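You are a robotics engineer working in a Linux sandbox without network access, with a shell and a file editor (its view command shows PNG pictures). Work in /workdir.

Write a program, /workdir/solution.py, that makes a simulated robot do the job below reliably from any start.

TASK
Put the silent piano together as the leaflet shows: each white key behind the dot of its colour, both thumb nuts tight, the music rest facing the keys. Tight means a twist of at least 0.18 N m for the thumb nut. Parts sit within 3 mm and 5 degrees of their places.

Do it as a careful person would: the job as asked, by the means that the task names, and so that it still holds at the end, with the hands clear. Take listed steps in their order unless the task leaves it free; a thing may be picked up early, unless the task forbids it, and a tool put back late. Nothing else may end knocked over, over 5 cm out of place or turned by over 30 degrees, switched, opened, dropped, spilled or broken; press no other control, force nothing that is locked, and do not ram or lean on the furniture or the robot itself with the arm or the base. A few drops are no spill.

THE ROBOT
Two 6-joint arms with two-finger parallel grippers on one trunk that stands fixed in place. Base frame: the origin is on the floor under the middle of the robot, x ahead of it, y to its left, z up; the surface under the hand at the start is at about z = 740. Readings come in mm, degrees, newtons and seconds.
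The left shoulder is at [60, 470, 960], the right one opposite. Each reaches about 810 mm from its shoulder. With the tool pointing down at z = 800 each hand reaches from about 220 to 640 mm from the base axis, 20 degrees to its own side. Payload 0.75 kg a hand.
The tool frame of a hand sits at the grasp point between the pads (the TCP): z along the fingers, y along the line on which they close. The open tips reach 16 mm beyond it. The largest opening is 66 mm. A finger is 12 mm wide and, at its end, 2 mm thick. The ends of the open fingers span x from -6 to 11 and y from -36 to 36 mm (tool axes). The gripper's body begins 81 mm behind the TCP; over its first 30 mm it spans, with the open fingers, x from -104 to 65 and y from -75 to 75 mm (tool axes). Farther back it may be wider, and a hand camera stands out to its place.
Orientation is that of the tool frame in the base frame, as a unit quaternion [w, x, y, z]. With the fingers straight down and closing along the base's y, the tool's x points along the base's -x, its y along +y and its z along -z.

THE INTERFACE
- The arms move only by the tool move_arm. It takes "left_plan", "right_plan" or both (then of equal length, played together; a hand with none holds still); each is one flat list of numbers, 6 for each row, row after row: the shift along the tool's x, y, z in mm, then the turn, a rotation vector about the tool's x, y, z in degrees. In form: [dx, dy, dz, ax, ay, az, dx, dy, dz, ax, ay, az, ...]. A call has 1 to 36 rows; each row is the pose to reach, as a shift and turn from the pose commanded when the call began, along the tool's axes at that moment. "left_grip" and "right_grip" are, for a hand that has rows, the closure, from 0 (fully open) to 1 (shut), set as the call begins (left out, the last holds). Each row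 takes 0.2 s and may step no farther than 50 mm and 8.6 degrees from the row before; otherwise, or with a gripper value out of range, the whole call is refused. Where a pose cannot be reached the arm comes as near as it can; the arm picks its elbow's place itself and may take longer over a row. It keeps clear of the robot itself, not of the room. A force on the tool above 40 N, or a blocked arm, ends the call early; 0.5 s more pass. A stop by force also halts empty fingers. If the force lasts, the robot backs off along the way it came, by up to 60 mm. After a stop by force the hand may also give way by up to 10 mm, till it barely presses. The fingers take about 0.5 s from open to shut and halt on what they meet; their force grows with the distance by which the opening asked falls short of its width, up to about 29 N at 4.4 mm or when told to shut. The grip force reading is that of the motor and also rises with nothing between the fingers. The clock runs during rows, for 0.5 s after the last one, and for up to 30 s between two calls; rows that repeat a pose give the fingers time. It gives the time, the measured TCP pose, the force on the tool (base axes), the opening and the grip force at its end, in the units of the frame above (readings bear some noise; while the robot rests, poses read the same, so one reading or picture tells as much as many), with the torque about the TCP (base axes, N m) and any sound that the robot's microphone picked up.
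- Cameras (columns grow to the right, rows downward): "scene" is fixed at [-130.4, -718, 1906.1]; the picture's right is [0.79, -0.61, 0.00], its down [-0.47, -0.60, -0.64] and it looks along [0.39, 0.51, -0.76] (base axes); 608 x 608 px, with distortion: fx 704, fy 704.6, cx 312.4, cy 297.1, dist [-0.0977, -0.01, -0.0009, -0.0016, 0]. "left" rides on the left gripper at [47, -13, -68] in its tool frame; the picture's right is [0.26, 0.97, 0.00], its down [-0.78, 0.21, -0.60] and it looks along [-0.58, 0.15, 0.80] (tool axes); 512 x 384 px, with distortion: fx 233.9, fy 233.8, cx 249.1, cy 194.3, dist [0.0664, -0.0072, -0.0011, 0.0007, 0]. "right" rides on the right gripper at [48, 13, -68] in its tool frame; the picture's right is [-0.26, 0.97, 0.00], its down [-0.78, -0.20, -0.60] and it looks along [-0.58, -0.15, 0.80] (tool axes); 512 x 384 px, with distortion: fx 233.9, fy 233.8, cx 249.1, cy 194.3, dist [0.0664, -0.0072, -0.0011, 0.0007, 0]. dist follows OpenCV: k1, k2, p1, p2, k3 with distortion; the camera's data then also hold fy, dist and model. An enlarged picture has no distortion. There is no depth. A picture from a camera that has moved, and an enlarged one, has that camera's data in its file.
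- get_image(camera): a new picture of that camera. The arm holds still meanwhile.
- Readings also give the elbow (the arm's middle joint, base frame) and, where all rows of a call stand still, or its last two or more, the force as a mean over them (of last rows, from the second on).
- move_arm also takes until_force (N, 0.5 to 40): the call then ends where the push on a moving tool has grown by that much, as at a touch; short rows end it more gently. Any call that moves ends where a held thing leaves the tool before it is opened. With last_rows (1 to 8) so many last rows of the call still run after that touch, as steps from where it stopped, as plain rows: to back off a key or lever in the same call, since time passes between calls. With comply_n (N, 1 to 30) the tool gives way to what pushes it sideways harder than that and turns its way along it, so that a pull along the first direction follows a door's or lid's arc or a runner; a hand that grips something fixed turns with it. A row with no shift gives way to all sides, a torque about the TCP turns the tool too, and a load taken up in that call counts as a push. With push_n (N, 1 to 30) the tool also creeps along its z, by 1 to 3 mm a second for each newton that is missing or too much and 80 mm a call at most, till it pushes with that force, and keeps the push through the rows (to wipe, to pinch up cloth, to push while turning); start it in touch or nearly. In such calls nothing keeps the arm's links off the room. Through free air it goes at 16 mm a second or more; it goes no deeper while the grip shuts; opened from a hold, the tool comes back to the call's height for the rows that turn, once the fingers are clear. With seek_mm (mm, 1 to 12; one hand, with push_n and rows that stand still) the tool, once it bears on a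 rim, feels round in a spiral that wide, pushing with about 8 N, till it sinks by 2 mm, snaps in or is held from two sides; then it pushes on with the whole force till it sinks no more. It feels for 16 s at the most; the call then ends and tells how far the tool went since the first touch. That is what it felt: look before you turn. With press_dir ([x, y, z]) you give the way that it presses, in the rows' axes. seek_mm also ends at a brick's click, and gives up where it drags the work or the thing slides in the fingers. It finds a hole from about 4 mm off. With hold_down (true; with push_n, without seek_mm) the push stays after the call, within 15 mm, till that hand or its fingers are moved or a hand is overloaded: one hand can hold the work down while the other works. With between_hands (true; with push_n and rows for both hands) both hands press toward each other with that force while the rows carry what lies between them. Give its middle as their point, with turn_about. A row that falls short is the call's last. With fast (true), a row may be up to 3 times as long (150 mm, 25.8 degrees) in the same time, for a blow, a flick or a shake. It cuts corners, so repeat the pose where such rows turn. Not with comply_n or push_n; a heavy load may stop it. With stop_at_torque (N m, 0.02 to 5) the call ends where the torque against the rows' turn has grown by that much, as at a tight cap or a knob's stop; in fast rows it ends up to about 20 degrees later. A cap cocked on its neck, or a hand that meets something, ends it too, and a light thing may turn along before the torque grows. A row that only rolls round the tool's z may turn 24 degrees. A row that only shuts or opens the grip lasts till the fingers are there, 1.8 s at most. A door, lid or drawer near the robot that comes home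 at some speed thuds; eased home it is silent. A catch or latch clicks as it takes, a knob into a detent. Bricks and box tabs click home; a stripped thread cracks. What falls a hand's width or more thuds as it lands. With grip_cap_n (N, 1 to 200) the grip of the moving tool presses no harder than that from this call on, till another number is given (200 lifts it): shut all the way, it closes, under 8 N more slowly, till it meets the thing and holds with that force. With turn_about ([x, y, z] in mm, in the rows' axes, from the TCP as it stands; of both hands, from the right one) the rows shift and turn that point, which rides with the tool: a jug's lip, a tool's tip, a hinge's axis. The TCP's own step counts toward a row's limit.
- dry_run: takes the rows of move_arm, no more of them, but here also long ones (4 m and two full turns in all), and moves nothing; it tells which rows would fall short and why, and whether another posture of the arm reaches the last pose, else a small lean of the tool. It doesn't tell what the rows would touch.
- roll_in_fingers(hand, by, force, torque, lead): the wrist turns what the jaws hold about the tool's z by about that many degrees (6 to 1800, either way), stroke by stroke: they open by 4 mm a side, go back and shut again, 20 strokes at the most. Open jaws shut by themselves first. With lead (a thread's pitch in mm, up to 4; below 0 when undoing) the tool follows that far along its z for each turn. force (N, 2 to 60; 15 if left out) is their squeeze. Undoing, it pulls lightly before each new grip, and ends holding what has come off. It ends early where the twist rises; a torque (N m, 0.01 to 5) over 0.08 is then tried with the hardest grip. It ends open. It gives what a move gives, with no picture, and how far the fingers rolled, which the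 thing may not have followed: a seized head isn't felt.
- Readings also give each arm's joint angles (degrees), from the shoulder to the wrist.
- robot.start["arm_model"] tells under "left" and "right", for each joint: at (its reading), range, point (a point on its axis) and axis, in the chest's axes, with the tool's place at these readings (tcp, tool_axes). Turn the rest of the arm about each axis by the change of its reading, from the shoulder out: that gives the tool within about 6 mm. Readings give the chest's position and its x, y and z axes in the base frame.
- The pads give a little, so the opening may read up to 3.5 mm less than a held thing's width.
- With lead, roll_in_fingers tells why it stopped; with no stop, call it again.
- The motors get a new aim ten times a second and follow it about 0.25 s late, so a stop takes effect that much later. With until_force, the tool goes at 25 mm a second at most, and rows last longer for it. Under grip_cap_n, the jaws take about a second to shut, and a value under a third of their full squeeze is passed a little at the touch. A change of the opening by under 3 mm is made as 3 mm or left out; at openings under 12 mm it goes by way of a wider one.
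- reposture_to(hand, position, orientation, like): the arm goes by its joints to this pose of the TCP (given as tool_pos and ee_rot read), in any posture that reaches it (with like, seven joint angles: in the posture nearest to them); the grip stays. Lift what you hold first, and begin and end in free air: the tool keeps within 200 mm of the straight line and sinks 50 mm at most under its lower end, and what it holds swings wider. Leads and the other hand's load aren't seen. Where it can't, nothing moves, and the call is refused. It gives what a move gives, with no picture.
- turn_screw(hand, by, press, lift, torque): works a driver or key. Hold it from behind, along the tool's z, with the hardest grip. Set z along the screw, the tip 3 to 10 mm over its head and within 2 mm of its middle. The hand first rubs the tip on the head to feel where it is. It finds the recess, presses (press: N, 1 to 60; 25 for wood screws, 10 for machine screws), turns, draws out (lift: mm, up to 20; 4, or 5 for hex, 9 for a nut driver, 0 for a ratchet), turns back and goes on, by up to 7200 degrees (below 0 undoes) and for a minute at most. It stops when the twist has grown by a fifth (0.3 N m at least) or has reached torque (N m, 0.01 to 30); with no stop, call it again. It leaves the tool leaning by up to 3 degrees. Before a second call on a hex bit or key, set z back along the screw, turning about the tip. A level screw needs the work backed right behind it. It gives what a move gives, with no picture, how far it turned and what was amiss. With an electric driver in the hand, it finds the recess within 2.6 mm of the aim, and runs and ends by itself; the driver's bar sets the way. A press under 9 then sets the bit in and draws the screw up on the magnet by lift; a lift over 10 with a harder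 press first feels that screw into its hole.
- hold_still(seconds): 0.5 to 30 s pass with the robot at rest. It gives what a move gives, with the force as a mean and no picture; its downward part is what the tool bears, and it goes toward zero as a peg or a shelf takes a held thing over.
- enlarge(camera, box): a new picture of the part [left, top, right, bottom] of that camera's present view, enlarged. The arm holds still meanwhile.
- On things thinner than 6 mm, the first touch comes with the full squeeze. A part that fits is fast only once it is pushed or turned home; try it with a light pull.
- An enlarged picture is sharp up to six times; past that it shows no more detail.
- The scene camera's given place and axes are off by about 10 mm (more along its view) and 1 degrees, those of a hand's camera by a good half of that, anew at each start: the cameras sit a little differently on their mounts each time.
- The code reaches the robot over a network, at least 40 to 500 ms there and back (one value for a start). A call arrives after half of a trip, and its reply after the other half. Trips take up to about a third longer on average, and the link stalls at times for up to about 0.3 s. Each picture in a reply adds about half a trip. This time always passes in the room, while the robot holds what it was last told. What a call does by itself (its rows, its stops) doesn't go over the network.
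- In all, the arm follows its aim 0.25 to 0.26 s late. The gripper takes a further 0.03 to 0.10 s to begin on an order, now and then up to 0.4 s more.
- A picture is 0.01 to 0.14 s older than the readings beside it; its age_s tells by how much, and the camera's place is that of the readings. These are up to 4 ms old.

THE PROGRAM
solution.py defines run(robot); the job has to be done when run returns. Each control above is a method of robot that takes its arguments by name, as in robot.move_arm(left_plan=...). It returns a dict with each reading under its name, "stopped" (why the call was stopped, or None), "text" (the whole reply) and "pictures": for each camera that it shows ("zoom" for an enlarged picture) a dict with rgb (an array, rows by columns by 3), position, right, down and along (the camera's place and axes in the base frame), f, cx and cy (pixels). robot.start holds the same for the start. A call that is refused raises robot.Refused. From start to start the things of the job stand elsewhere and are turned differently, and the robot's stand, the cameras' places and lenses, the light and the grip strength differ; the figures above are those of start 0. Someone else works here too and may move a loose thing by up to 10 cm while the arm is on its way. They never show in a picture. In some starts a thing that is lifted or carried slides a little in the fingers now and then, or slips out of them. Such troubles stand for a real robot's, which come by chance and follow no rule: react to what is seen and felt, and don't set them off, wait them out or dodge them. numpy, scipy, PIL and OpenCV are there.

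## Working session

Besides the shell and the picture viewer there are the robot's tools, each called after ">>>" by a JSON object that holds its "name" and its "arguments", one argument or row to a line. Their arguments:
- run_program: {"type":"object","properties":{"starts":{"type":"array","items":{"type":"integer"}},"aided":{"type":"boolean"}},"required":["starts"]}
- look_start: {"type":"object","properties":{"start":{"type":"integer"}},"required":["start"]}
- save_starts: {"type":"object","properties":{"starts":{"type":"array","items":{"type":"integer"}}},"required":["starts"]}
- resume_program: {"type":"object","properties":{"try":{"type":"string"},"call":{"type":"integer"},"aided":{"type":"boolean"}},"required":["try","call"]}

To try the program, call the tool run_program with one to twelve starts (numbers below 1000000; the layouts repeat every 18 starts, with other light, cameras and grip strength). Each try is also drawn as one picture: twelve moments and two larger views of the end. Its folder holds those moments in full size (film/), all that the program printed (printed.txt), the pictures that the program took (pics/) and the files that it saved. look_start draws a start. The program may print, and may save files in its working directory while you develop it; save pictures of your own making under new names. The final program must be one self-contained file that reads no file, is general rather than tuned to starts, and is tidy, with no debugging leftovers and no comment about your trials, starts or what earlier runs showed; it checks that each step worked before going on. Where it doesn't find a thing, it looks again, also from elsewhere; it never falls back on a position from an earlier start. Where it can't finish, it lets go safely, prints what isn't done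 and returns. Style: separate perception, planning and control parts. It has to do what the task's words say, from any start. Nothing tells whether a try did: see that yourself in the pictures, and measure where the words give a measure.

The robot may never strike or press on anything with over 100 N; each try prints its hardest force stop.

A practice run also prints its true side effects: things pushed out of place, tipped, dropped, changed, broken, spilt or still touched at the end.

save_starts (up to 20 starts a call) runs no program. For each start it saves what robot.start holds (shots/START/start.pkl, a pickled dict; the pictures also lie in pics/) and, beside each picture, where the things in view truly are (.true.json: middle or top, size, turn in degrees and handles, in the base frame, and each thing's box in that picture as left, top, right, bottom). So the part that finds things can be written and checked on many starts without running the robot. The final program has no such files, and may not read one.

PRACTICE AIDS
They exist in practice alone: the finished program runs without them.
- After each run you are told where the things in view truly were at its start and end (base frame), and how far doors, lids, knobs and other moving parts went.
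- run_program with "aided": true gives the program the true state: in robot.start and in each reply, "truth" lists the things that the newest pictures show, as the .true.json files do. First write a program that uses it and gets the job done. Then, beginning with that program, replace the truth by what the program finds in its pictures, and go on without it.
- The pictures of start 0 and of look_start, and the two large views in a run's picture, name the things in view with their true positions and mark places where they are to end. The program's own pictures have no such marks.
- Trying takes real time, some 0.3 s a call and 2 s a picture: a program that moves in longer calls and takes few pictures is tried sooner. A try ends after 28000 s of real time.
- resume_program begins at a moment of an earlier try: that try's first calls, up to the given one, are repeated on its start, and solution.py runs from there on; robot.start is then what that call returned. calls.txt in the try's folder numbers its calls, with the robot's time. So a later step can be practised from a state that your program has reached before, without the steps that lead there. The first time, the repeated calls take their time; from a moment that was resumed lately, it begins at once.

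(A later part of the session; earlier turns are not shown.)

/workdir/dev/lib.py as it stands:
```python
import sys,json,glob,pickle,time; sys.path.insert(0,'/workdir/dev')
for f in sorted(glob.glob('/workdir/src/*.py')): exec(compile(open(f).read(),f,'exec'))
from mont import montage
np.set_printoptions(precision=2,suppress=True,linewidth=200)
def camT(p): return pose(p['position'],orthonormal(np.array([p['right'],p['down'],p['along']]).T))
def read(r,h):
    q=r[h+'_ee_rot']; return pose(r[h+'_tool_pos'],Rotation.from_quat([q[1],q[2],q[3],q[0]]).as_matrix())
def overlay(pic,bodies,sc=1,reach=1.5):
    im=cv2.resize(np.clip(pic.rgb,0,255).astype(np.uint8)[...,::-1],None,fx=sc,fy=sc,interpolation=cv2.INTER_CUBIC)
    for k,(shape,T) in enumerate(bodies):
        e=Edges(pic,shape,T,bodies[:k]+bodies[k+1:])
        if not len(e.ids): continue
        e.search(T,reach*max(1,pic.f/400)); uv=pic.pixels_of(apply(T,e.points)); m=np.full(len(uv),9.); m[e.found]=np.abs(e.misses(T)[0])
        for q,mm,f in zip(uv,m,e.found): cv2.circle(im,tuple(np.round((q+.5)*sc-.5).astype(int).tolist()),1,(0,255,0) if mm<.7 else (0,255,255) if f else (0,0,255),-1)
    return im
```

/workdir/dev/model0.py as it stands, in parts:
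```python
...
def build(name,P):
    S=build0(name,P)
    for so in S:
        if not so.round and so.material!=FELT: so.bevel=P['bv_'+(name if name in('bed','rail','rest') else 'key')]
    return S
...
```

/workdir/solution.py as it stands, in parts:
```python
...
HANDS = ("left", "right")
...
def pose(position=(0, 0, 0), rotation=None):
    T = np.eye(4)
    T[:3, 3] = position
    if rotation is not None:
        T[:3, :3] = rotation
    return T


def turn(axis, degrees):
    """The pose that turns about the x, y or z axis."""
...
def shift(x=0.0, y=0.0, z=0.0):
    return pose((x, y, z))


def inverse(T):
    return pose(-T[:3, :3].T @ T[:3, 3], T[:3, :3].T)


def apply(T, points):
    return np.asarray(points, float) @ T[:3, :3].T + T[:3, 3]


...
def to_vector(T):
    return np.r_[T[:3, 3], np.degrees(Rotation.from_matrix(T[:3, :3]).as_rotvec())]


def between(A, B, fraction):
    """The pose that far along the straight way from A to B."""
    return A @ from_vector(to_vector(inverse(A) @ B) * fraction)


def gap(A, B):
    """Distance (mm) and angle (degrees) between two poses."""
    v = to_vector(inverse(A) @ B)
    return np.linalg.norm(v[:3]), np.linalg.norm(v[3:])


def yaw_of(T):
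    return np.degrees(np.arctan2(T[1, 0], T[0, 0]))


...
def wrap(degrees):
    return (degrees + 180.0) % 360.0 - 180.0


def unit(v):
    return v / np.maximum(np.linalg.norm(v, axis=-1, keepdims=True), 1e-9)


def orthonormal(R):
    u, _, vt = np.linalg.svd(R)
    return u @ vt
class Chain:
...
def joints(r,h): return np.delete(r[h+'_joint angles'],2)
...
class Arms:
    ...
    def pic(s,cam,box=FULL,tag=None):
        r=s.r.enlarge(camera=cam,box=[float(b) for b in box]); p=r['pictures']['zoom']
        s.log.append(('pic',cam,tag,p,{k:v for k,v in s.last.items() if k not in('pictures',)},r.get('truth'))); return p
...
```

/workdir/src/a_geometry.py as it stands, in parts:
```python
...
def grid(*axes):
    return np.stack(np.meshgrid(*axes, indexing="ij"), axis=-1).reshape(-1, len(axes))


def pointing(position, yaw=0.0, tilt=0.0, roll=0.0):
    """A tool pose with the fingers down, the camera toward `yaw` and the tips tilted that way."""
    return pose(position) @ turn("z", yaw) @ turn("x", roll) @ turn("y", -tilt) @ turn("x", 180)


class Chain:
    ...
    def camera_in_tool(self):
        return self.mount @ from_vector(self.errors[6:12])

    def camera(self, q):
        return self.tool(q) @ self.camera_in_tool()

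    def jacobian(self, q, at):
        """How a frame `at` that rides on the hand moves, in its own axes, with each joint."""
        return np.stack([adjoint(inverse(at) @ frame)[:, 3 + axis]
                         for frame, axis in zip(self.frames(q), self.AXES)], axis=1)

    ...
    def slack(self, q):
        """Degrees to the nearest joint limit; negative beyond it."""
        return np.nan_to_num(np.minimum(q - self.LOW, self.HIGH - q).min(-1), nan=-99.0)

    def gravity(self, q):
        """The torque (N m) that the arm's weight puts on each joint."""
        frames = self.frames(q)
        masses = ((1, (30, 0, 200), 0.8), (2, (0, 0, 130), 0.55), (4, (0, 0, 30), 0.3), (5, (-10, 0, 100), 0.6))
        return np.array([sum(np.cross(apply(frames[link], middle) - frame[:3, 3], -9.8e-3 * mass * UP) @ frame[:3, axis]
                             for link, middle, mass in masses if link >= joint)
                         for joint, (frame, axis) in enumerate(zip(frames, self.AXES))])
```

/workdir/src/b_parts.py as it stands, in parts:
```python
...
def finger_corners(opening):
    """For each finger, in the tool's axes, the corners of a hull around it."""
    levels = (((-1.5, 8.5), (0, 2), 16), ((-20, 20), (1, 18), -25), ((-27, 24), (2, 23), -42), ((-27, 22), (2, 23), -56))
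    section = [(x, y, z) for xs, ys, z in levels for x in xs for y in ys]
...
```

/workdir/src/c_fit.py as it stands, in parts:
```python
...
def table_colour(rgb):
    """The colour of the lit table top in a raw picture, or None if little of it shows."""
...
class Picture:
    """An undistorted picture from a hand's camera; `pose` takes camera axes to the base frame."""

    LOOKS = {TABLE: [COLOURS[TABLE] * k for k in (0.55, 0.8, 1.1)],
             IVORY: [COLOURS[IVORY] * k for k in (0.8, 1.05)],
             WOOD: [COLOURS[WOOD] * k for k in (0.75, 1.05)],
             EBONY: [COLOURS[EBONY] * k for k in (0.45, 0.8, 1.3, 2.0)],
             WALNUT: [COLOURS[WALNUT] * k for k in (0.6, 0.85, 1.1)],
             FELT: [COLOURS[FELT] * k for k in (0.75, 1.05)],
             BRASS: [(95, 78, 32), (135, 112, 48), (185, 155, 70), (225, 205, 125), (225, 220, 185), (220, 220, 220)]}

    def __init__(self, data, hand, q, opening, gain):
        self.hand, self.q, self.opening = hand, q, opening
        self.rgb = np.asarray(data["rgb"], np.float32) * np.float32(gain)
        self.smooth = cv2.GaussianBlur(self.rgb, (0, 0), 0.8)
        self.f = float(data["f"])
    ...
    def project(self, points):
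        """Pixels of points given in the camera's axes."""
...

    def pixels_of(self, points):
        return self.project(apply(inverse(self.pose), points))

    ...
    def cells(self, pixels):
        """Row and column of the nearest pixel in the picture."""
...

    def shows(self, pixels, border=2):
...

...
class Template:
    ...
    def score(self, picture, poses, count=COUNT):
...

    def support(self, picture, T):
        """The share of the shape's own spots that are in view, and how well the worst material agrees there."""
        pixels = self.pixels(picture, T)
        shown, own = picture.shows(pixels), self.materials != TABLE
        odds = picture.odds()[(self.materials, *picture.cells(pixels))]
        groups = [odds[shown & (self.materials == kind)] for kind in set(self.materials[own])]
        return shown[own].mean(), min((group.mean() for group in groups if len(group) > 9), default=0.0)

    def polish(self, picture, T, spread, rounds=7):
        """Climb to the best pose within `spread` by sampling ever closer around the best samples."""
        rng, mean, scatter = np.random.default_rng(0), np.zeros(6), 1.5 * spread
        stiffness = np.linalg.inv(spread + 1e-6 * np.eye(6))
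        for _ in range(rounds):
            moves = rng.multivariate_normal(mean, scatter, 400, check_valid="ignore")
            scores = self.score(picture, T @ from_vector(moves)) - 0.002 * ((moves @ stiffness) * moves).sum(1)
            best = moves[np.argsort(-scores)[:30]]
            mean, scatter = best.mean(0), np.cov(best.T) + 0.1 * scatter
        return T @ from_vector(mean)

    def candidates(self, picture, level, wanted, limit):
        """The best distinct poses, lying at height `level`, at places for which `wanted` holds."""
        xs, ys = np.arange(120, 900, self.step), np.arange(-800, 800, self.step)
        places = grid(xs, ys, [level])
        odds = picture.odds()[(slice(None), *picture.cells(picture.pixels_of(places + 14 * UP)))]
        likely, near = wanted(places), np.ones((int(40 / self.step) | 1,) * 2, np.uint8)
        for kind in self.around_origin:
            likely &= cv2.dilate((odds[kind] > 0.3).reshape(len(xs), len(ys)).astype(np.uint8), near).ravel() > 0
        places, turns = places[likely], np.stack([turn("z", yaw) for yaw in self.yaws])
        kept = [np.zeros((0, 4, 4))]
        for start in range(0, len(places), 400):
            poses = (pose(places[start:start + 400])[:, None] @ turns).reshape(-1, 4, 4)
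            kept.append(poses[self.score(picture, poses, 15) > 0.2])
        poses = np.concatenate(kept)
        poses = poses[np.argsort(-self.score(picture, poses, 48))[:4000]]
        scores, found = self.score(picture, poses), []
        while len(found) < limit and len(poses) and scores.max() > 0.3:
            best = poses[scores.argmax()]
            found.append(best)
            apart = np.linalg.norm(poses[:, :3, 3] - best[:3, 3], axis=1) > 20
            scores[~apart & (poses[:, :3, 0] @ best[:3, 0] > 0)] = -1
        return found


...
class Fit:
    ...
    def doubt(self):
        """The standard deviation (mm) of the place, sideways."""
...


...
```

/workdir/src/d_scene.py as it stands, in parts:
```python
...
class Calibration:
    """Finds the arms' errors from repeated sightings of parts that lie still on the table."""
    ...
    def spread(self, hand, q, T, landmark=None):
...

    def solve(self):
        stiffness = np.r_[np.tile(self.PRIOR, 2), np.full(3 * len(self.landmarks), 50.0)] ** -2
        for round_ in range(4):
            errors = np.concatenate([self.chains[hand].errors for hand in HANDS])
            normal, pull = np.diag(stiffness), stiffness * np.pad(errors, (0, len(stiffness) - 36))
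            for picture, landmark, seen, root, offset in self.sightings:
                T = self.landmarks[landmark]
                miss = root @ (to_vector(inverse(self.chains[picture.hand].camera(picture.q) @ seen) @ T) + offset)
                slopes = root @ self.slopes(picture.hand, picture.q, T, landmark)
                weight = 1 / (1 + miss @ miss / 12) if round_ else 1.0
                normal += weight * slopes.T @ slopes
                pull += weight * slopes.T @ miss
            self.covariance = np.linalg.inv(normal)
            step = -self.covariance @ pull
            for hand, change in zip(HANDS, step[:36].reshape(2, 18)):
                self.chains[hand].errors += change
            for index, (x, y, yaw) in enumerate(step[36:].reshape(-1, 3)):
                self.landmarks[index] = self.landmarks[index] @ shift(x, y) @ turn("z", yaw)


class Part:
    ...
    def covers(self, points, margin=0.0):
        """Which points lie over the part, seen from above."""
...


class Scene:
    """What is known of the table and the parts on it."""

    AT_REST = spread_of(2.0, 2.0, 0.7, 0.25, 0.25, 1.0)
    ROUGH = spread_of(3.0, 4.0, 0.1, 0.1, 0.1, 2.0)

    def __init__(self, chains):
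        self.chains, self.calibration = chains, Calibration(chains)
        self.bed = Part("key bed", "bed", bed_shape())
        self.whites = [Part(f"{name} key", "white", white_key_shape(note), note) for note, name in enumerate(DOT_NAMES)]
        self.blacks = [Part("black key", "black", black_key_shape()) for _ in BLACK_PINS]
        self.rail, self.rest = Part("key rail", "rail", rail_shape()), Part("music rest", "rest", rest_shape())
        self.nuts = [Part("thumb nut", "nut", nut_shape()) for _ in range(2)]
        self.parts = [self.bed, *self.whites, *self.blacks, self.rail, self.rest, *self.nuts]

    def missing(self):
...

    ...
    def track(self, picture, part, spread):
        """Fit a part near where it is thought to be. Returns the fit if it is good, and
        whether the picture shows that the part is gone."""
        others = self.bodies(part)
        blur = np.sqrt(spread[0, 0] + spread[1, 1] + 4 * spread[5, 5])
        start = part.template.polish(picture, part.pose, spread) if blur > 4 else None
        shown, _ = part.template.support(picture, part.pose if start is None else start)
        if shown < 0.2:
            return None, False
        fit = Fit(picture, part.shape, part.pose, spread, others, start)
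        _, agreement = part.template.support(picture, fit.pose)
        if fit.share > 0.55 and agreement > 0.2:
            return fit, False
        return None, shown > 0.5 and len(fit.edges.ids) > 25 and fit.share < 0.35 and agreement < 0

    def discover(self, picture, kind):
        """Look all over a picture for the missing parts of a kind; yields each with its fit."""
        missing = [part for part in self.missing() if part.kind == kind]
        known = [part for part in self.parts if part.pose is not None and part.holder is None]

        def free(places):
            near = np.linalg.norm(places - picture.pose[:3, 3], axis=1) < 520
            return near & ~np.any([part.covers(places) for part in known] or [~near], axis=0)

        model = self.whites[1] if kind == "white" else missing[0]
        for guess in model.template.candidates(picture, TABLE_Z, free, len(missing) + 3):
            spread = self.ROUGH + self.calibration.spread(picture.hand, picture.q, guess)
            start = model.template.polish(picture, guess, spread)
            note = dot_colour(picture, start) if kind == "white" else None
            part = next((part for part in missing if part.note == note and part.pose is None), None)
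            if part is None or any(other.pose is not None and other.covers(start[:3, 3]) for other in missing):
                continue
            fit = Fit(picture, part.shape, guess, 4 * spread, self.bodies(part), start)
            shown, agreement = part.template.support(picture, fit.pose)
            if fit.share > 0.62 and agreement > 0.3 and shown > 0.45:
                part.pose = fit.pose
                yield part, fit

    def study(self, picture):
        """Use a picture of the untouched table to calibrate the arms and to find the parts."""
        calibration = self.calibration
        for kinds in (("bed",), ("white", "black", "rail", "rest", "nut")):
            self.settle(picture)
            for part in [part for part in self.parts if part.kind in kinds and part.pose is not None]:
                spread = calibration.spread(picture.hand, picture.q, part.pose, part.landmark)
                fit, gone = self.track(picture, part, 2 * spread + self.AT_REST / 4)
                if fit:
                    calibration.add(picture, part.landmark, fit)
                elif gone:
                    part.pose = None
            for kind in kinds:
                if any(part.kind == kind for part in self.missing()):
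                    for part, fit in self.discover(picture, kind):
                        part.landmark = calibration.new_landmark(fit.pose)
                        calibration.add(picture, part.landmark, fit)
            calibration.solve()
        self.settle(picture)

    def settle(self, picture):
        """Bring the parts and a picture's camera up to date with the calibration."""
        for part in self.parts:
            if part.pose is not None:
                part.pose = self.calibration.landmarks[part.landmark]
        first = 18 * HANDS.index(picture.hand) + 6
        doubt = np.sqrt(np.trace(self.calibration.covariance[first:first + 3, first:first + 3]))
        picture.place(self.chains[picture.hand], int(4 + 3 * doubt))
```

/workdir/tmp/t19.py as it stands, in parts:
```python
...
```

```bash
cd /workdir && python3 - <<'E'
s=open('src/c_fit.py').read()
s=s.replace("WALNUT: [COLOURS[WALNUT] * k for k in (0.6, 0.85, 1.1)],","WALNUT: [COLOURS[WALNUT] * k for k in (0.6, 0.85, 1.1)] + [(122, 108, 98)],")
s=s.replace("self.score(picture, poses, 15) > 0.2","self.score(picture, poses, 15) > 0.1").replace("scores.max() > 0.3","scores.max() > 0.18")
a=s.index('    def support('); b=s.index('    def polish(')
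s=s[:a]+'''    def support(self, picture, T):
        """For each of the shape's own materials, the share of its spots in view and how well they agree."""
        pixels = self.pixels(picture, T)
        shown, odds = picture.shows(pixels), picture.odds()[(self.materials, *picture.cells(pixels))]
        groups = [self.materials == kind for kind in set(self.materials) - {TABLE}]
        return (np.array([shown[group].mean() for group in groups]),
                min((odds[shown & group].mean() for group in groups if (shown & group).sum() > 9), default=0.0))

'''+s[b:]
open('src/c_fit.py','w').write(s)
s=open('src/d_scene.py').read()
s=s.replace("if shown < 0.2:","if shown.max() < 0.3:").replace("return None, shown > 0.5 and","return None, shown.mean() > 0.5 and").replace("agreement > 0.3 and shown > 0.45","agreement > 0.3 and shown.min() > 0.3 and shown.mean() > 0.45")
s=s.replace("if any(part.kind == kind for part in self.missing()):","if any(part.kind == kind for part in self.missing()) and (kind == \"bed\" or self.bed.pose is not None):")
open('src/d_scene.py','w').write(s)
E
python3 tmp/t19.py runs/007_start0; python3 tmp/t19.py runs/007_start7
```

```text
init 0.20709657669067383
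0 left 4.0s 3 3 ['red ke', 'yellow', 'green ', 'teal k', 'blue k', 'purple', 'black ', 'black ', 'black ', 'black ', 'black ', 'key ra', 'music ', 'thumb ', 'thumb ']
20 right 3.8s 4 5 ['red ke', 'yellow', 'green ', 'teal k', 'purple', 'black ', 'black ', 'black ', 'black ', 'black ', 'key ra', 'music ', 'thumb ']
5 left 2.9s 5 6 ['red ke', 'yellow', 'green ', 'teal k', 'purple', 'black ', 'black ', 'black ', 'black ', 'black ', 'key ra', 'music ']
25 right 2.3s 5 6 ['red ke', 'yellow', 'green ', 'teal k', 'purple', 'black ', 'black ', 'black ', 'black ', 'black ', 'key ra', 'music ']
10 left 3.0s 5 6 ['red ke', 'yellow', 'green ', 'teal k', 'purple', 'black ', 'black ', 'black ', 'black ', 'black ', 'key ra', 'music ']
30 right 2.1s 3 6 ['red ke', 'yellow', 'green ', 'teal k', 'purple', 'black ', 'black ', 'black ', 'black ', 'black ', 'key ra', 'music ']
15 left 2.8s 4 7 ['red ke', 'green ', 'teal k', 'purple', 'black ', 'black ', 'black ', 'black ', 'black ', 'key ra', 'music ']
35 right 2.2s 7 10 ['green ', 'teal k', 'black ', 'black ', 'black ', 'black ', 'black ', 'music ']
19 left 1.5s 3 10 ['green ', 'teal k', 'black ', 'black ', 'black ', 'black ', 'black ', 'music ']
39 right 1.7s 4 12 ['teal k', 'black ', 'black ', 'black ', 'black ', 'music ']
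2 left 1.7s 5 12 ['teal k', 'black ', 'black ', 'black ', 'black ', 'music ']
22 right 1.7s 7 12 ['teal k', 'black ', 'black ', 'black ', 'black ', 'music ']
[ 0.19 -0.11 -0.35  0.25  0.41 -2.42  4.16  1.62  2.43 -0.3  -0.18 -0.3   0.23  1.37 -0.48 -0.18  0.63  0.01]
[ 0.03  0.04 -0.    0.92 -1.75  2.16  1.82  6.37 -0.81 -0.24 -0.15 -0.02 -0.23 -1.37 -0.57  0.03  0.06  0.  ]
key bed [435.62  54.1 ] -84.2; red key [434.32 427.49] -88.9; orange key [419.42 219.42] -89.8; yellow key [418.91 329.74] -89.7; green key [ 464.34 -162.77] -89.3; blue key [ 442.19 -115.73] -92.2; purple key [459.98 376.36] -88.4; pink key [471.   274.81] -86.2; black key [ 453.75 -219.9 ] -88.3; key rail [228.68 422.77] 82.7; thumb nut [ 232.82 -125.98] -35.3; thumb nut [226.78 -22.11] -10.1; init 0.16960358619689941
0 left 0.2s 0 0 ['key be', 'red ke', 'orange', 'yellow', 'green ', 'teal k', 'blue k', 'purple', 'pink k', 'black ', 'black ', 'black ', 'black ', 'black ', 'key ra', 'music ', 'thumb ', 'thumb ']
20 right 2.7s 4 4 ['red ke', 'orange', 'yellow', 'green ', 'teal k', 'blue k', 'purple', 'pink k', 'black ', 'black ', 'black ', 'black ', 'black ', 'music ']
5 left 1.4s 1 4 ['red ke', 'orange', 'yellow', 'green ', 'teal k', 'blue k', 'purple', 'pink k', 'black ', 'black ', 'black ', 'black ', 'black ', 'music ']
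25 right 1.4s 2 4 ['red ke', 'orange', 'yellow', 'green ', 'teal k', 'blue k', 'purple', 'pink k', 'black ', 'black ', 'black ', 'black ', 'black ', 'music ']
10 left 1.5s 3 4 ['red ke', 'orange', 'yellow', 'green ', 'teal k', 'blue k', 'purple', 'pink k', 'black ', 'black ', 'black ', 'black ', 'black ', 'music ']
30 right 1.2s 2 4 ['red ke', 'orange', 'yellow', 'green ', 'teal k', 'blue k', 'purple', 'pink k', 'black ', 'black ', 'black ', 'black ', 'black ', 'music ']
15 left 2.4s 6 8 ['red ke', 'yellow', 'teal k', 'purple', 'pink k', 'black ', 'black ', 'black ', 'black ', 'black ']
35 right 1.3s 5 8 ['red ke', 'yellow', 'teal k', 'purple', 'pink k', 'black ', 'black ', 'black ', 'black ', 'black ']
19 left 1.1s 4 8 ['red ke', 'yellow', 'teal k', 'purple', 'pink k', 'black ', 'black ', 'black ', 'black ', 'black ']
39 right 1.4s 4 8 ['red ke', 'yellow', 'teal k', 'purple', 'pink k', 'black ', 'black ', 'black ', 'black ', 'black ']
2 left 1.6s 5 8 ['red ke', 'yellow', 'teal k', 'purple', 'pink k', 'black ', 'black ', 'black ', 'black ', 'black ']
22 right 1.4s 4 8 ['red ke', 'yellow', 'teal k', 'purple', 'pink k', 'black ', 'black ', 'black ', 'black ', 'black ']
[ 0.52 -0.18 -0.16 -0.84 -0.92 -1.52 -1.38  5.24  4.5   0.33  0.29  0.16  0.41  0.97 -0.13 -0.15  0.36  0.02]
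[-0.1  -0.16 -0.09  1.31 -1.97 -1.14  1.57  2.72  1.29  0.39 -0.   -0.07 -0.41 -0.97 -1.27 -0.06  0.16 -0.  ]
key bed [538.37  52.39] -87.0; orange key [511.89 214.37] -89.5; green key [ 523.52 -172.52] -89.8; blue key [ 572.62 -116.66] -89.0; key rail [357.43 220.44] -89.3; music rest [ 576.85 -219.66] -1.9; thumb nut [ 330.6  -119.95] 19.8; thumb nut [351.15 -61.62] -58.0; 
```

```bash
cd /workdir && python3 - <<'E'
s=open('src/d_scene.py').read()
a=s.index('class Scene:')
s=s[:a]+'''class TableMap:
    """Where the table top is, and what stands tall behind the bed (the leaflet)."""

    CELL = 5.0
    XS, YS = np.arange(100.0, 1000.0, CELL), np.arange(-850.0, 850.0, CELL)
    CELLS = grid(XS, YS, [TABLE_Z])

    def __init__(self, pictures, scene):
        bare = np.zeros(len(self.CELLS), bool)
        for picture in pictures:
            picture.pose = scene.chains[picture.hand].camera(picture.q)
            bare |= (picture.odds()[TABLE][picture.cells(picture.pixels_of(self.CELLS))] > 0.5) \\
                & (np.linalg.norm(self.CELLS - picture.pose[:3, 3], axis=1) < 750)
        bare = cv2.morphologyEx(self.image(bare), cv2.MORPH_OPEN, np.ones((3, 3), np.uint8))
        parts = self.image(np.any([part.covers(self.CELLS, 18) for part in scene.parts if part.pose is not None], axis=0))
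        _, labels = cv2.connectedComponents(bare | parts)
        patch = np.isin(labels, labels[parts > 0])
        top = np.zeros_like(bare)
        cv2.fillConvexPoly(top, cv2.convexHull(cv2.findNonZero(bare * patch)), 1)
        self.inland = self.CELL * (cv2.distanceTransform(top, cv2.DIST_L2, 3) - cv2.distanceTransform(1 - top, cv2.DIST_L2, 3))
        behind = self.CELLS - scene.bed.pose[:3, 3]
        unexplained = self.image((behind[:, 0] > 130) & (np.abs(behind[:, 1]) < 380)) & (1 - (bare | parts))
        tall = cv2.morphologyEx(unexplained, cv2.MORPH_OPEN, np.ones((9, 9), np.uint8))
        self.heights = np.minimum(5 * self.CELL * cv2.distanceTransform(tall, cv2.DIST_L2, 3), 450)

    def image(self, cells):
        return cells.reshape(len(self.XS), len(self.YS)).astype(np.uint8)

    def from_edge(self, points):
        """How far inside the table's edge points lie."""
        i = np.clip((points[..., 0] - self.XS[0]) / self.CELL + 0.5, 0, len(self.XS) - 1).astype(int)
        j = np.clip((points[..., 1] - self.YS[0]) / self.CELL + 0.5, 0, len(self.YS) - 1).astype(int)
        return self.inland[i, j]


'''+s[a:]
s=s.replace("        self.chains, self.calibration = chains, Calibration(chains)\n","        self.chains, self.calibration, self.table = chains, Calibration(chains), None\n")
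open('src/d_scene.py','w').write(s)
E
cat > src/e_plan.py <<'E'


# ======================================================================
# Planning: clearances, routes and views
# ======================================================================

def hand_points(opening):
    """Points on the hand in the tool's axes: those on the fingers' ends, and all the others."""
    ends, others = [], []
    for corners in finger_corners(opening):
        levels = corners.reshape(-1, 4, 3)
        for fraction in np.r_[0:0.6:0.075, 0.75, 1.0]:
            a, b, c, d = levels[0] + fraction * (levels[1] - levels[0])
            ring = np.concatenate([np.linspace(a, c, 5), np.linspace(b, d, 5)])
            (ends if fraction < 0.6 else others).append(ring)
        others.append(levels[2])
    others += [grid((-25, 0, 22), np.linspace(-78, 78, 12), [-66]),
               grid((45, 65), (-26, 0, 26), [-62]),
               grid((-45, -60, -75, -90, -105), np.linspace(-33, 33, 5), [-88]),
               grid([-120], (-33, 0, 33), [-112])]
    return np.concatenate(ends), np.concatenate(others)


def underside(shape):
    """Points all over a shape's bounding box, leaving out its inside."""
    axes = [np.linspace(low, high, int((high - low) / 12) + 2) for low, high in zip(shape.low, shape.high)]
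    points = grid(*axes)
    return points[np.isclose(np.abs(points - shape.middle), shape.extent).sum(1) >= 2]


class Relief:
    """The heights of everything on the table, to check clearances against."""

    ORIGIN, SIZE = np.array([100.0, -850.0]), (900, 1700)
    STAND_FRONT, STAND_HEIGHT = 195.0, 70.0

    def __init__(self, scene, without=()):
        self.table = scene.table
        heights = np.zeros(self.SIZE, np.float32)
        tops = [apply(part.pose, solid.corners()) for part in scene.parts for solid in part.shape.solids
                if part.pose is not None and part.holder is None and part.seat is None and part not in without]
        for corners in sorted(tops, key=lambda corners: corners[:, 2].max()):
            outline = cv2.convexHull(np.round(8 * (corners[:, 1::-1] - self.ORIGIN[::-1])).astype(np.int32))
            cv2.fillConvexPoly(heights, outline, float(corners[:, 2].max() - TABLE_Z), shift=3)
        heights[:int(self.STAND_FRONT - self.ORIGIN[0])] = self.STAND_HEIGHT
        if self.table is not None:
            heights = np.maximum(heights, cv2.resize(self.table.heights, self.SIZE[::-1]))
        self.near = cv2.dilate(heights, np.ones((3, 3), np.uint8))
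        self.wide = cv2.dilate(heights, np.ones((15, 15), np.uint8))

    def room(self, poses, points, wide=True):
        """For each pose, how far the lowest of the points stays above what is under it."""
        world = points @ np.swapaxes(poses[..., :3, :3], -1, -2) + poses[..., None, :3, 3]
        cells = np.clip(world[..., :2] - self.ORIGIN + 0.5, 0, np.array(self.SIZE) - 1).astype(int)
        return (world[..., 2] - TABLE_Z - (self.wide if wide else self.near)[cells[..., 0], cells[..., 1]]).min(-1)

    def hand_room(self, tools, opening):
        """Height to spare under a hand that works close to things."""
        ends, others = hand_points(opening)
        return np.minimum(self.room(tools, ends, wide=False), self.room(tools, others) - 5)


def raised(T, height):
    return shift(z=height) @ T


def straight(chain, start, goal, step=8.0):
    """Joint angles along the straight way between two tool poses."""
    distance, angle = gap(start, goal)
    count = int(max(distance / step, angle / 3)) + 1
    return chain.joints(np.stack([between(start, goal, k / count) for k in range(1, count + 1)]))


def swings(chain, start, goal):
    """Ways between two postures: first one that turns about the vertical, then the joints' own."""
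    count = int(np.abs((goal - start) * (2, 2, 2, 1, 1, 1)).max() / 4) + 2
    fractions = np.linspace(0, 1, count + 1)[1:]
    A, B = chain.tool(start), chain.tool(goal)
    by_joints = goal[0] - start[0] - goal[5] + start[5]
    heading = by_joints + wrap(yaw_of(B @ turn("z", 90)) - yaw_of(A @ turn("z", 90)) - by_joints)
    wrists = [(T @ shift(z=-chain.HAND))[:3, 3] for T in (A, B)]
    ends = [pose(rotation=T[:3, :3]) for T in (A, turn("z", -heading) @ B)]
    yield chain.joints(np.stack([pose(wrists[0] + f * (wrists[1] - wrists[0])) @ turn("z", f * heading)
                                 @ between(*ends, f) @ shift(z=chain.HAND) for f in fractions]))
    yield start + fractions[:, None] * (goal - start)


def route(chain, relief, start, goal, opening, load=None):
    """A free way from one posture to another: up, across as low as will do, and down.

    `load` is the held part, which has to stay over the table. Returns the joint angles, or None.
    """
    points = np.concatenate(hand_points(opening))
    if load is not None:
        points = np.concatenate([points, apply(load.in_hand, underside(load.shape))])
    ends = [chain.tool(start), chain.tool(goal)]

    def across(a, b):
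        for way in swings(chain, a, b):
            if chain.slack(way).min() > -2 and np.abs(np.diff(way, axis=0)).max() < 30:
                tools = np.stack([chain.tool(q) for q in way])
                if relief.room(tools, points).min() > 12 and (load is None or over_table(tools)):
                    return way

    def over_table(tools):
        inland = relief.table.from_edge((tools @ load.in_hand @ np.r_[load.shape.middle, 1])[:, :3])
        return inland.min() >= min(inland[0], inland[-1], 50) - 8

    lifts = [max(0.0, 18 - relief.room(T, points)) for T in ends]
    levels = [T[2, 3] + min(lift, 90.0) for T, lift in zip(ends, lifts)]
    for extra in (0, 15, 35, 60, 90, 130):
        tops = [raised(T, max(level, min(levels) + extra) - T[2, 3]) for T, level in zip(ends, levels)]
        up, down = straight(chain, ends[0], tops[0]), straight(chain, tops[1], ends[1])
        a, b = up[-1], chain.joints(tops[1])
        if min(chain.slack(np.vstack([up, down, b]))) < -2:
            break
        stops = [[]] if extra < 60 else [[]] + [[q] for q in detours(chain, a, b)]
        for stop in stops:
            legs = [across(*leg) for leg in zip([a] + stop, stop + [b])]
            if all(leg is not None for leg in legs):
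                return np.vstack([up, *legs, down])
    return None


def detours(chain, start, goal):
    """Postures beside the way between two others."""
    middles = (chain.tool(q) for q in ((start + goal) / 2, 0.8 * start + 0.2 * goal, 0.2 * start + 0.8 * goal))
    postures = [chain.joints(shift(x, 0, z) @ middle) for middle in middles
                for x, z in ((-60, 0), (60, 0), (-130, 20), (0, 80), (-100, 100))]
    return [q for q in postures if chain.slack(q) > 0]


class Views:
    """A stock of postures, high over the near half of the table, from which a hand can look."""

    def __init__(self, chain, side):
        rng = np.random.default_rng(0)
        draws = rng.uniform((250, -60, 890, -180, -10, -25), (440, 620, 1080, 180, 50, 25), (2500, 6))
        tools = np.stack([pointing((x, side * y, z), *angles) for x, y, z, *angles in draws])
        postures = chain.joints(tools)
        usable = (chain.slack(postures) > 6) & (postures[:, 2] > 28) & (np.abs(postures[:, 3]) < 70)
        self.chain, self.postures, self.tools = chain, postures[usable], tools[usable]

    def sight(self, lens, points, farthest):
        """Which points each posture would show, through the lens of an earlier picture."""
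        cameras = self.tools @ self.chain.camera_in_tool()
        offsets = points - cameras[:, None, :3, 3]
        distances = np.linalg.norm(offsets, axis=2)
        return lens.shows(lens.project(offsets @ cameras[:, :3, :3]), 12) \
            & (distances < farthest) & (-offsets[..., 2] > 0.66 * distances)

    def travel(self, q):
        return np.abs((self.postures - q) * (2, 2, 2, 1, 1, 1)).max(1)
E
cat > src/g_arm.py <<'E'


# ======================================================================
# Control: the arms
# ======================================================================

class Trouble(Exception):
    """A step didn't go as planned; the job looks again and retries."""


class Arm:
    """One arm, steered joint by joint so that its sag and friction are made up for."""

    WIDEST = 66.0
    WHOLE_PICTURE = (0, 0, 512, 384)
    LEAST_STEP = np.array([0.025, 0.04, 0.04, 0.08, 0.08, 0.1])

    def __init__(self, robot, hand):
        self.robot, self.hand = robot, hand
        start = robot.start
        shoulder = np.array(start["chest position"]) + start["arm_model"][hand]["point"][1]
        self.side = np.sign(shoulder[1])
        self.signs = np.array([-self.side, 1, 1, -self.side, 1, -self.side])
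        self.nominal = Chain(shoulder)
        self.read(start)
        self.chain = Chain(shoulder, inverse(self.nominal.tool(self.q)) @ self.camera_pose(start["pictures"][hand]))
        self.aim, self.learned, self.table_colours = None, np.zeros((2, 6)), []

    @staticmethod
    def camera_pose(data):
        return pose(data["position"], orthonormal(np.array([data["right"], data["down"], data["along"]]).T))

    def read(self, reply):
        """Take the joint angles from a reply, sharpened by the finer reading of the tool's pose."""
        w, x, y, z = reply[f"{self.hand}_ee_rot"]
        tool = pose(reply[f"{self.hand}_tool_pos"], Rotation.from_quat([x, y, z, w]).as_matrix())
        q = self.signs * np.delete(reply[f"{self.hand}_joint angles"], 2)
        weights = 1 / np.array([0.12, 0.12, 0.12, 0.06, 0.06, 0.06])
        slopes = np.vstack([self.nominal.jacobian(q, tool) * weights[:, None], np.eye(6) / 0.035])
        misses = np.r_[to_vector(inverse(self.nominal.tool(q)) @ tool) * weights, np.zeros(6)]
        self.q = q + np.linalg.lstsq(slopes, misses, rcond=None)[0]
        self.opening = float(reply[f"{self.hand}_grip_width"])

    def tool(self):
        return self.chain.tool(self.q)

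    def picture(self, box=WHOLE_PICTURE):
        data = self.robot.enlarge(camera=self.hand, box=[float(edge) for edge in box])["pictures"]["zoom"]
        q = self.nominal.joints(self.camera_pose(data) @ inverse(self.chain.mount))
        colour = table_colour(data["rgb"])
        if colour is not None and len(self.table_colours) < 8:
            self.table_colours.append(colour)
        gain = COLOURS[TABLE] / np.median(self.table_colours or [COLOURS[TABLE]], axis=0)
        picture = Picture(data, self.hand, q, self.opening, gain)
        picture.place(self.chain, 4)
        return picture

    def anchor(self):
        """Command the pose that the arm stands in, so that later rows count from a known pose."""
        aim = self.nominal.tool(self.q - self.lag(self.q, np.zeros(6)))
        x, y, z, w = Rotation.from_matrix(aim[:3, :3]).as_quat()
        self.read(self.robot.reposture_to(hand=self.hand, position=aim[:3, 3].tolist(), orientation=[w, x, y, z],
                                          like=np.insert(self.signs * self.q, 2, 0).tolist()))
        self.aim = aim

    def lag(self, q, direction):
        """How far each joint stands beyond its command after moving that way (0: at rest)."""
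        torque = self.nominal.gravity(q)
        sag = 0.2 * np.array([0, 1, 0, 0, 0, 0]) + torque * (0, 0.125, 0.17, 1.3, 1.3, 0)
        friction = np.array([0.12, 0.15, 0.5, 0.15, 0.22, 0.25]) + np.abs(torque) * (0, 0.085, 0, 0, 0, 0)
        return sag - direction * friction + ((1 + direction) * self.learned[0] + (1 - direction) * self.learned[1]) / 2

    def play(self, aims, **options):
        """Send commanded poses as rows, in as many calls as they need."""
        rows = []
        for aim in aims:
            last = rows[-1] if rows else self.aim
            distance, angle = gap(last, aim)
            count = int(max(distance / 48, angle / 8.3)) + 1
            rows += [between(last, aim, k / count) for k in range(1, count + 1)]
        while rows:
            count = 1
            while count < min(len(rows), 36) and gap(self.aim, rows[count])[1] < 160:
                count += 1
            plan = [float(value) for row in rows[:count] for value in to_vector(inverse(self.aim) @ row)]
            reply = self.robot.move_arm(**{f"{self.hand}_plan": plan}, **options)
            self.read(reply)
            self.aim, rows = rows[count - 1], rows[count:]
            if reply["stopped"]:
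                self.aim = None
                raise Trouble(f"the {self.hand} arm was stopped: {reply['stopped']}")

    def follow(self, way, pace=30.0, **options):
        """Move through postures at up to `pace` mm a row, slowing down toward the end."""
        if self.aim is None:
            self.anchor()
        way = np.vstack([self.q, way])
        tools = [self.nominal.tool(q) for q in way]
        lengths = [max(distance, 4.5 * angle * pace / 30, 1e-6) for distance, angle in map(gap, tools, tools[1:])]
        marks = np.r_[0, np.cumsum(lengths)]
        stations, stride = [marks[-1]], min(pace, 2.0)
        while stations[0] > 1.3 * stride:
            stations.insert(0, stations[0] - stride)
            stride = min(pace, 2.2 * stride)
        postures = np.stack([np.interp(stations, marks, angles) for angles in way.T], axis=1)
        aims, since, direction = [], self.q, np.zeros(6)
        for q in postures:
            moved = np.abs(q - since) > self.LEAST_STEP
            direction, since = np.where(moved, np.sign(q - since), direction), np.where(moved, q, since)
            aims.append(self.nominal.tool(q - self.lag(q, direction)))
        self.play(aims + aims[-1:], **options)
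        return direction

    def learn(self, goal, direction):
        """Correct the friction model by where the joints came to rest."""
        miss = np.clip(self.q - goal, -0.5, 0.5)
        self.learned += 0.8 * miss * np.array([direction > 0, direction < 0])
        self.learned = np.clip(self.learned, -0.9, 0.9)

    def miss(self, T):
        distance, angle = gap(self.tool(), T)
        return distance + 1.5 * angle

    def settle(self, T, tolerance=0.6, tries=6):
        """Bring the tool to a nearby pose in free air."""
        goal = self.chain.joints(T)
        if np.isnan(goal).any():
            raise Trouble(f"the {self.hand} arm can't reach that far")
        for _ in range(tries):
            if self.miss(T) < tolerance:
                break
            self.learn(goal, self.follow(straight(self.chain, self.tool(), T), pace=8.0))
        return self.miss(T)

    def grip(self, opening, **options):
        if self.aim is None:
            self.anchor()
        self.play([self.aim] * 3, **{f"{self.hand}_grip": float(np.clip(1 - opening / self.WIDEST, 0, 1))}, **options)
E
cat > src/h_job.py <<'E'


# ======================================================================
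# Control: the job
# ======================================================================

class Job:
    def __init__(self, robot):
        self.robot = robot
        self.arms = {hand: Arm(robot, hand) for hand in HANDS}
        self.scene = Scene({hand: arm.chain for hand, arm in self.arms.items()})
        self.views = {hand: Views(arm.chain, arm.side) for hand, arm in self.arms.items()}
        self.lenses, self.survey_pictures = {}, []

    # ----- moving about -----

    def load(self, arm):
        return next((part for part in self.scene.parts if part.holder == arm.hand), None)

    def travel(self, arm, goal, **options):
        """Go to a posture by a free way, with the other arm out of the way."""
        for other in self.arms.values():
            if other is not arm and self.load(other) is None:
                self.park(other)
        self.go(arm, goal, **options)

    def go(self, arm, goal, **options):
        load = self.load(arm)
        way = route(arm.chain, Relief(self.scene), arm.q, goal, arm.opening, load)
        if way is None:
            raise Trouble(f"no free way for the {arm.hand} arm")
        arm.follow(way, 30.0 if load is None else 22.0, **options)

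    def park(self, arm):
        place = np.array([300.0, arm.side * 470.0, 960.0])
        if np.linalg.norm(arm.tool()[:3, 3] - place) > 60:
            goal = arm.chain.joints(pointing(place, 180))
            self.go(arm, np.r_[goal[:5], np.clip(arm.q[5], -150, 150)])

    # ----- looking over the table -----

    def study_from(self, arm, posture):
        self.travel(arm, posture)
        picture = self.lenses[arm.hand] = arm.picture()
        self.survey_pictures.append(picture)
        self.scene.study(picture)

    def survey(self):
        """Calibrate both arms on the bed, then look around until every part is found."""
        scene = self.scene
        for arm in self.arms.values():
            arm.grip(Arm.WIDEST)
            self.lenses[arm.hand] = arm.picture()
        cells = grid(np.arange(220.0, 821, 30), np.arange(-720.0, 721, 30), [TABLE_Z])
        interest = np.exp(-((cells[:, 0] - 450) / 220) ** 2 - (cells[:, 1] / 200) ** 2)
        for arm in self.arms.values():
            views = self.views[arm.hand]
            used = np.zeros(len(views.postures), bool)
            for _ in range(12):
                sightings = sum(picture.hand == arm.hand and landmark == scene.bed.landmark
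                                for picture, landmark, *_ in scene.calibration.sightings)
                if scene.bed.pose is None:
                    sight = views.sight(self.lenses[arm.hand], cells, 520)
                    best = (sight @ interest).argmax()
                    interest[sight[best]] *= 0.5
                elif sightings < 2 or scene.calibration.doubt(arm.hand) > 0.45:
                    best = self.telling_view(arm, used, sightings)
                else:
                    break
                used[best] = True
                self.study_from(arm, views.postures[best])
        if scene.bed.pose is None:
            raise Trouble("the key bed is not to be seen")
        interest = np.exp(-((cells[:, 0] - scene.bed.pose[0, 3]) / 330) ** 2 - ((cells[:, 1] - scene.bed.pose[1, 3]) / 650) ** 2)
        interest[scene.bed.covers(cells)] = 0
        for count in range(16):
            if count >= 4 and not scene.missing():
                break
            sights = {hand: views.sight(self.lenses[hand], cells, 480) for hand, views in self.views.items()}
            worth = {hand: sights[hand] @ interest / (1 + self.views[hand].travel(arm.q) / 1500) for hand, arm in self.arms.items()}
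            hand = max(HANDS, key=lambda hand: worth[hand].max())
            best = worth[hand].argmax()
            interest[sights[hand][best]] *= 0.35
            self.study_from(self.arms[hand], self.views[hand].postures[best])
        scene.table = TableMap(self.survey_pictures, scene)

    def telling_view(self, arm, used, sightings):
        """The view of the bed that would tell the most about an arm's errors."""
        scene, views, bed = self.scene, self.views[arm.hand], self.scene.bed
        shown = views.sight(self.lenses[arm.hand], apply(bed.pose, bed.template.points), 460).mean(1) * ~used
        choices = np.nonzero(shown >= min(0.55, 0.9 * shown.max()) if sightings else shown == shown.max())[0]
        noise = 2 * scene.calibration.MODEL_ERROR
        gains = [np.linalg.slogdet(noise + scene.calibration.spread(arm.hand, q, bed.pose, bed.landmark))[1]
                 for q in views.postures[choices]]
        return choices[np.argmax(gains + 2 * shown[choices] - views.travel(arm.q)[choices] / 300)]
E
python3 - <<'E'
s=open('/workdir/src/d_scene.py').read()
s=s.replace('''    def solve(self):''','''    def doubt(self, hand):
        """The standard deviation (mm) of a camera's place on its hand, the worst way."""
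        first = 18 * HANDS.index(hand) + 6
        return np.sqrt(np.linalg.eigvalsh(self.covariance[first:first + 3, first:first + 3])[-1])

    def solve(self):''')
a=s.index('        first = 18 * HANDS.index(picture.hand) + 6')
s=s[:a]+'        picture.place(self.chains[picture.hand], int(4 + 3 * self.calibration.doubt(picture.hand)))\n'
open('/workdir/src/d_scene.py','w').write(s)
E
cat > dev/trace.py <<'E'


# ---------------------------------------------------------------- development only
import pickle, time, traceback, os
np.set_printoptions(precision=2, suppress=True, linewidth=200)
LOG = {'calls': [], 'pics': [], 'notes': []}
NOTES = open('notes.txt', 'w')
def note(*a): print('[%d %.0f]' % (len(LOG['calls']), LOG.get('clock', 0)), *a, file=NOTES, flush=True)
class Spy:
    def __init__(s, r): s.r = r; s.start = r.start; s.Refused = r.Refused
    def __getattr__(s, n):
        def f(**kw):
            rep = getattr(s.r, n)(**kw)
            LOG['calls'].append((n, kw, {k: v for k, v in rep.items() if k != 'pictures'})); LOG['clock'] = rep.get('clock', LOG.get('clock', 0))
            if n == 'enlarge': LOG['pics'].append(dict(rep['pictures']['zoom'], hand=kw['camera'], call=len(LOG['calls']), truth=rep.get('truth')))
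            elif rep.get('stopped') or 'reach' in rep['text'] or n not in ('move_arm', 'reposture_to') or 'sound' in rep['text'] or 'heard' in rep['text']:
                note(n, rep.get('stopped'), [t for t in rep['text'].split('\n') if not t.startswith(('left_', 'right_', 'chest', 'clock')) and 'joints allow' not in t])
            return rep
        return f
_picture = Arm.picture
def picture(self, *a, **k):
    p = _picture(self, *a, **k); LOG['pics'][-1].update(q=p.q, opening=p.opening, gain=COLOURS[TABLE] / np.median(self.table_colours or [COLOURS[TABLE]], axis=0)); p.number = len(LOG['pics']) - 1; return p
Arm.picture = picture
def state(job):
    return dict(chains={h: (a.chain.shoulder, a.chain.mount, a.chain.errors.copy()) for h, a in job.arms.items()},
                parts=[(p.name, p.pose, p.holder, p.in_hand, p.seat) for p in job.scene.parts], learned={h: a.learned.copy() for h, a in job.arms.items()},
                colours={h: a.table_colours for h, a in job.arms.items()}, table=None if job.scene.table is None else (job.scene.table.inland, job.scene.table.heights))
def run(robot):
    t0, c0 = time.time(), time.process_time(); job = Job(Spy(robot))
    try: main(job)
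    except Exception: print(traceback.format_exc()[-900:]); note(traceback.format_exc())
    finally:
        LOG['state'] = state(job); LOG['start'] = dict(robot.start); pickle.dump(LOG, open('log.pkl', 'wb'))
        print('real %.0f cpu %.0f pics %d' % (time.time() - t0, time.process_time() - c0, len(LOG['pics'])))
E
cat > dev/e5.py <<'E'
_study=Scene.study
def study(self,pic):
    n=len(self.calibration.sightings); _study(self,pic)
    note('study',pic.number,pic.hand,len(self.calibration.sightings)-n,'doubt %.2f'%self.calibration.doubt(pic.hand),'missing',[p.name[:5] for p in self.missing()])
Scene.study=study
_learn=Arm.learn
def learn(self,goal,d):
    note('  learn',self.hand,d.astype(int),self.q-goal,'miss %.2f'%self.miss(self.chain.tool(goal))); _learn(self,goal,d)
Arm.learn=learn
def zoom(arm,P,size):
    C=arm.chain.camera(arm.q); X=apply(inverse(C),P); u=X[:2]/X[2]*234+[249,194]; w=np.clip(size/X[2]*234/2,45,250)
    u=np.clip(u,[w,w*.75],[512-w,384-w*.75]); return arm.picture([u[0]-w,u[1]-w*.75,u[0]+w,u[1]+w*.75])
def main(job):
    job.survey(); sc=job.scene; rng=np.random.default_rng(0); LOG['close']=[]; LOG['surveyed']=state(job)
    for h,a in job.arms.items(): note(h,a.chain.errors)
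    print('missing',[p.name for p in sc.missing()])
    tg=[('left',sc.whites[0],[0,-100,15],130),('left',sc.whites[0],[0,50,15],170),('left',sc.rail,[80,0,12],130),('right',sc.blacks[0],[0,-40,15],130),('right',sc.nuts[0],[0,0,6],60),('right',sc.rest,[0,0,35],200),('right',sc.bed,[90,50,40],110)]
    for h,part,P,size in tg:
        if part.pose is None: continue
        a=job.arms[h]; P=apply(part.pose,P); dirs=[]
        for k in range(3):
            for t in range(3000):
                T=pointing((0,0,0),rng.uniform(-180,180),rng.uniform(-15,60),rng.uniform(-20,20)); C=T@a.chain.camera_in_tool(); ray=C[:3,:3]@unit(np.array([0,-.42,1]))
                T[:3,3]=P-ray*max(150,size*1.1)-C[:3,3]; q=a.chain.joints(T)
                if t==0: R=Relief(sc)
                if a.chain.slack(q)>5 and R.hand_room(T,66)>25 and -ray[2]>(.93 if k==0 else .5) and all(ray@d<.8+t/20000 for d in dirs): break
            else: continue
            dirs.append(ray)
            try: job.travel(a,q)
            except Trouble as e: note(e); continue
            note('arrive miss %.2f'%a.miss(T),a.q-q); note('settled %.2f'%a.settle(T,.5)); p=zoom(a,P,size); LOG['close'].append((p.number,sc.parts.index(part)))
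    for h,a in job.arms.items(): note(h,a.learned)
E
cat > build.sh <<'E'
#!/bin/sh
# ./build.sh [experiment]  -> solution.py
cd /workdir; cat src/*.py > solution.py
if [ -n "$1" ]; then cat dev/trace.py dev/$1.py >> solution.py; fi
python3 -m py_compile solution.py
E
chmod +x build.sh; ./build.sh e5
```

```text
(no output)
```

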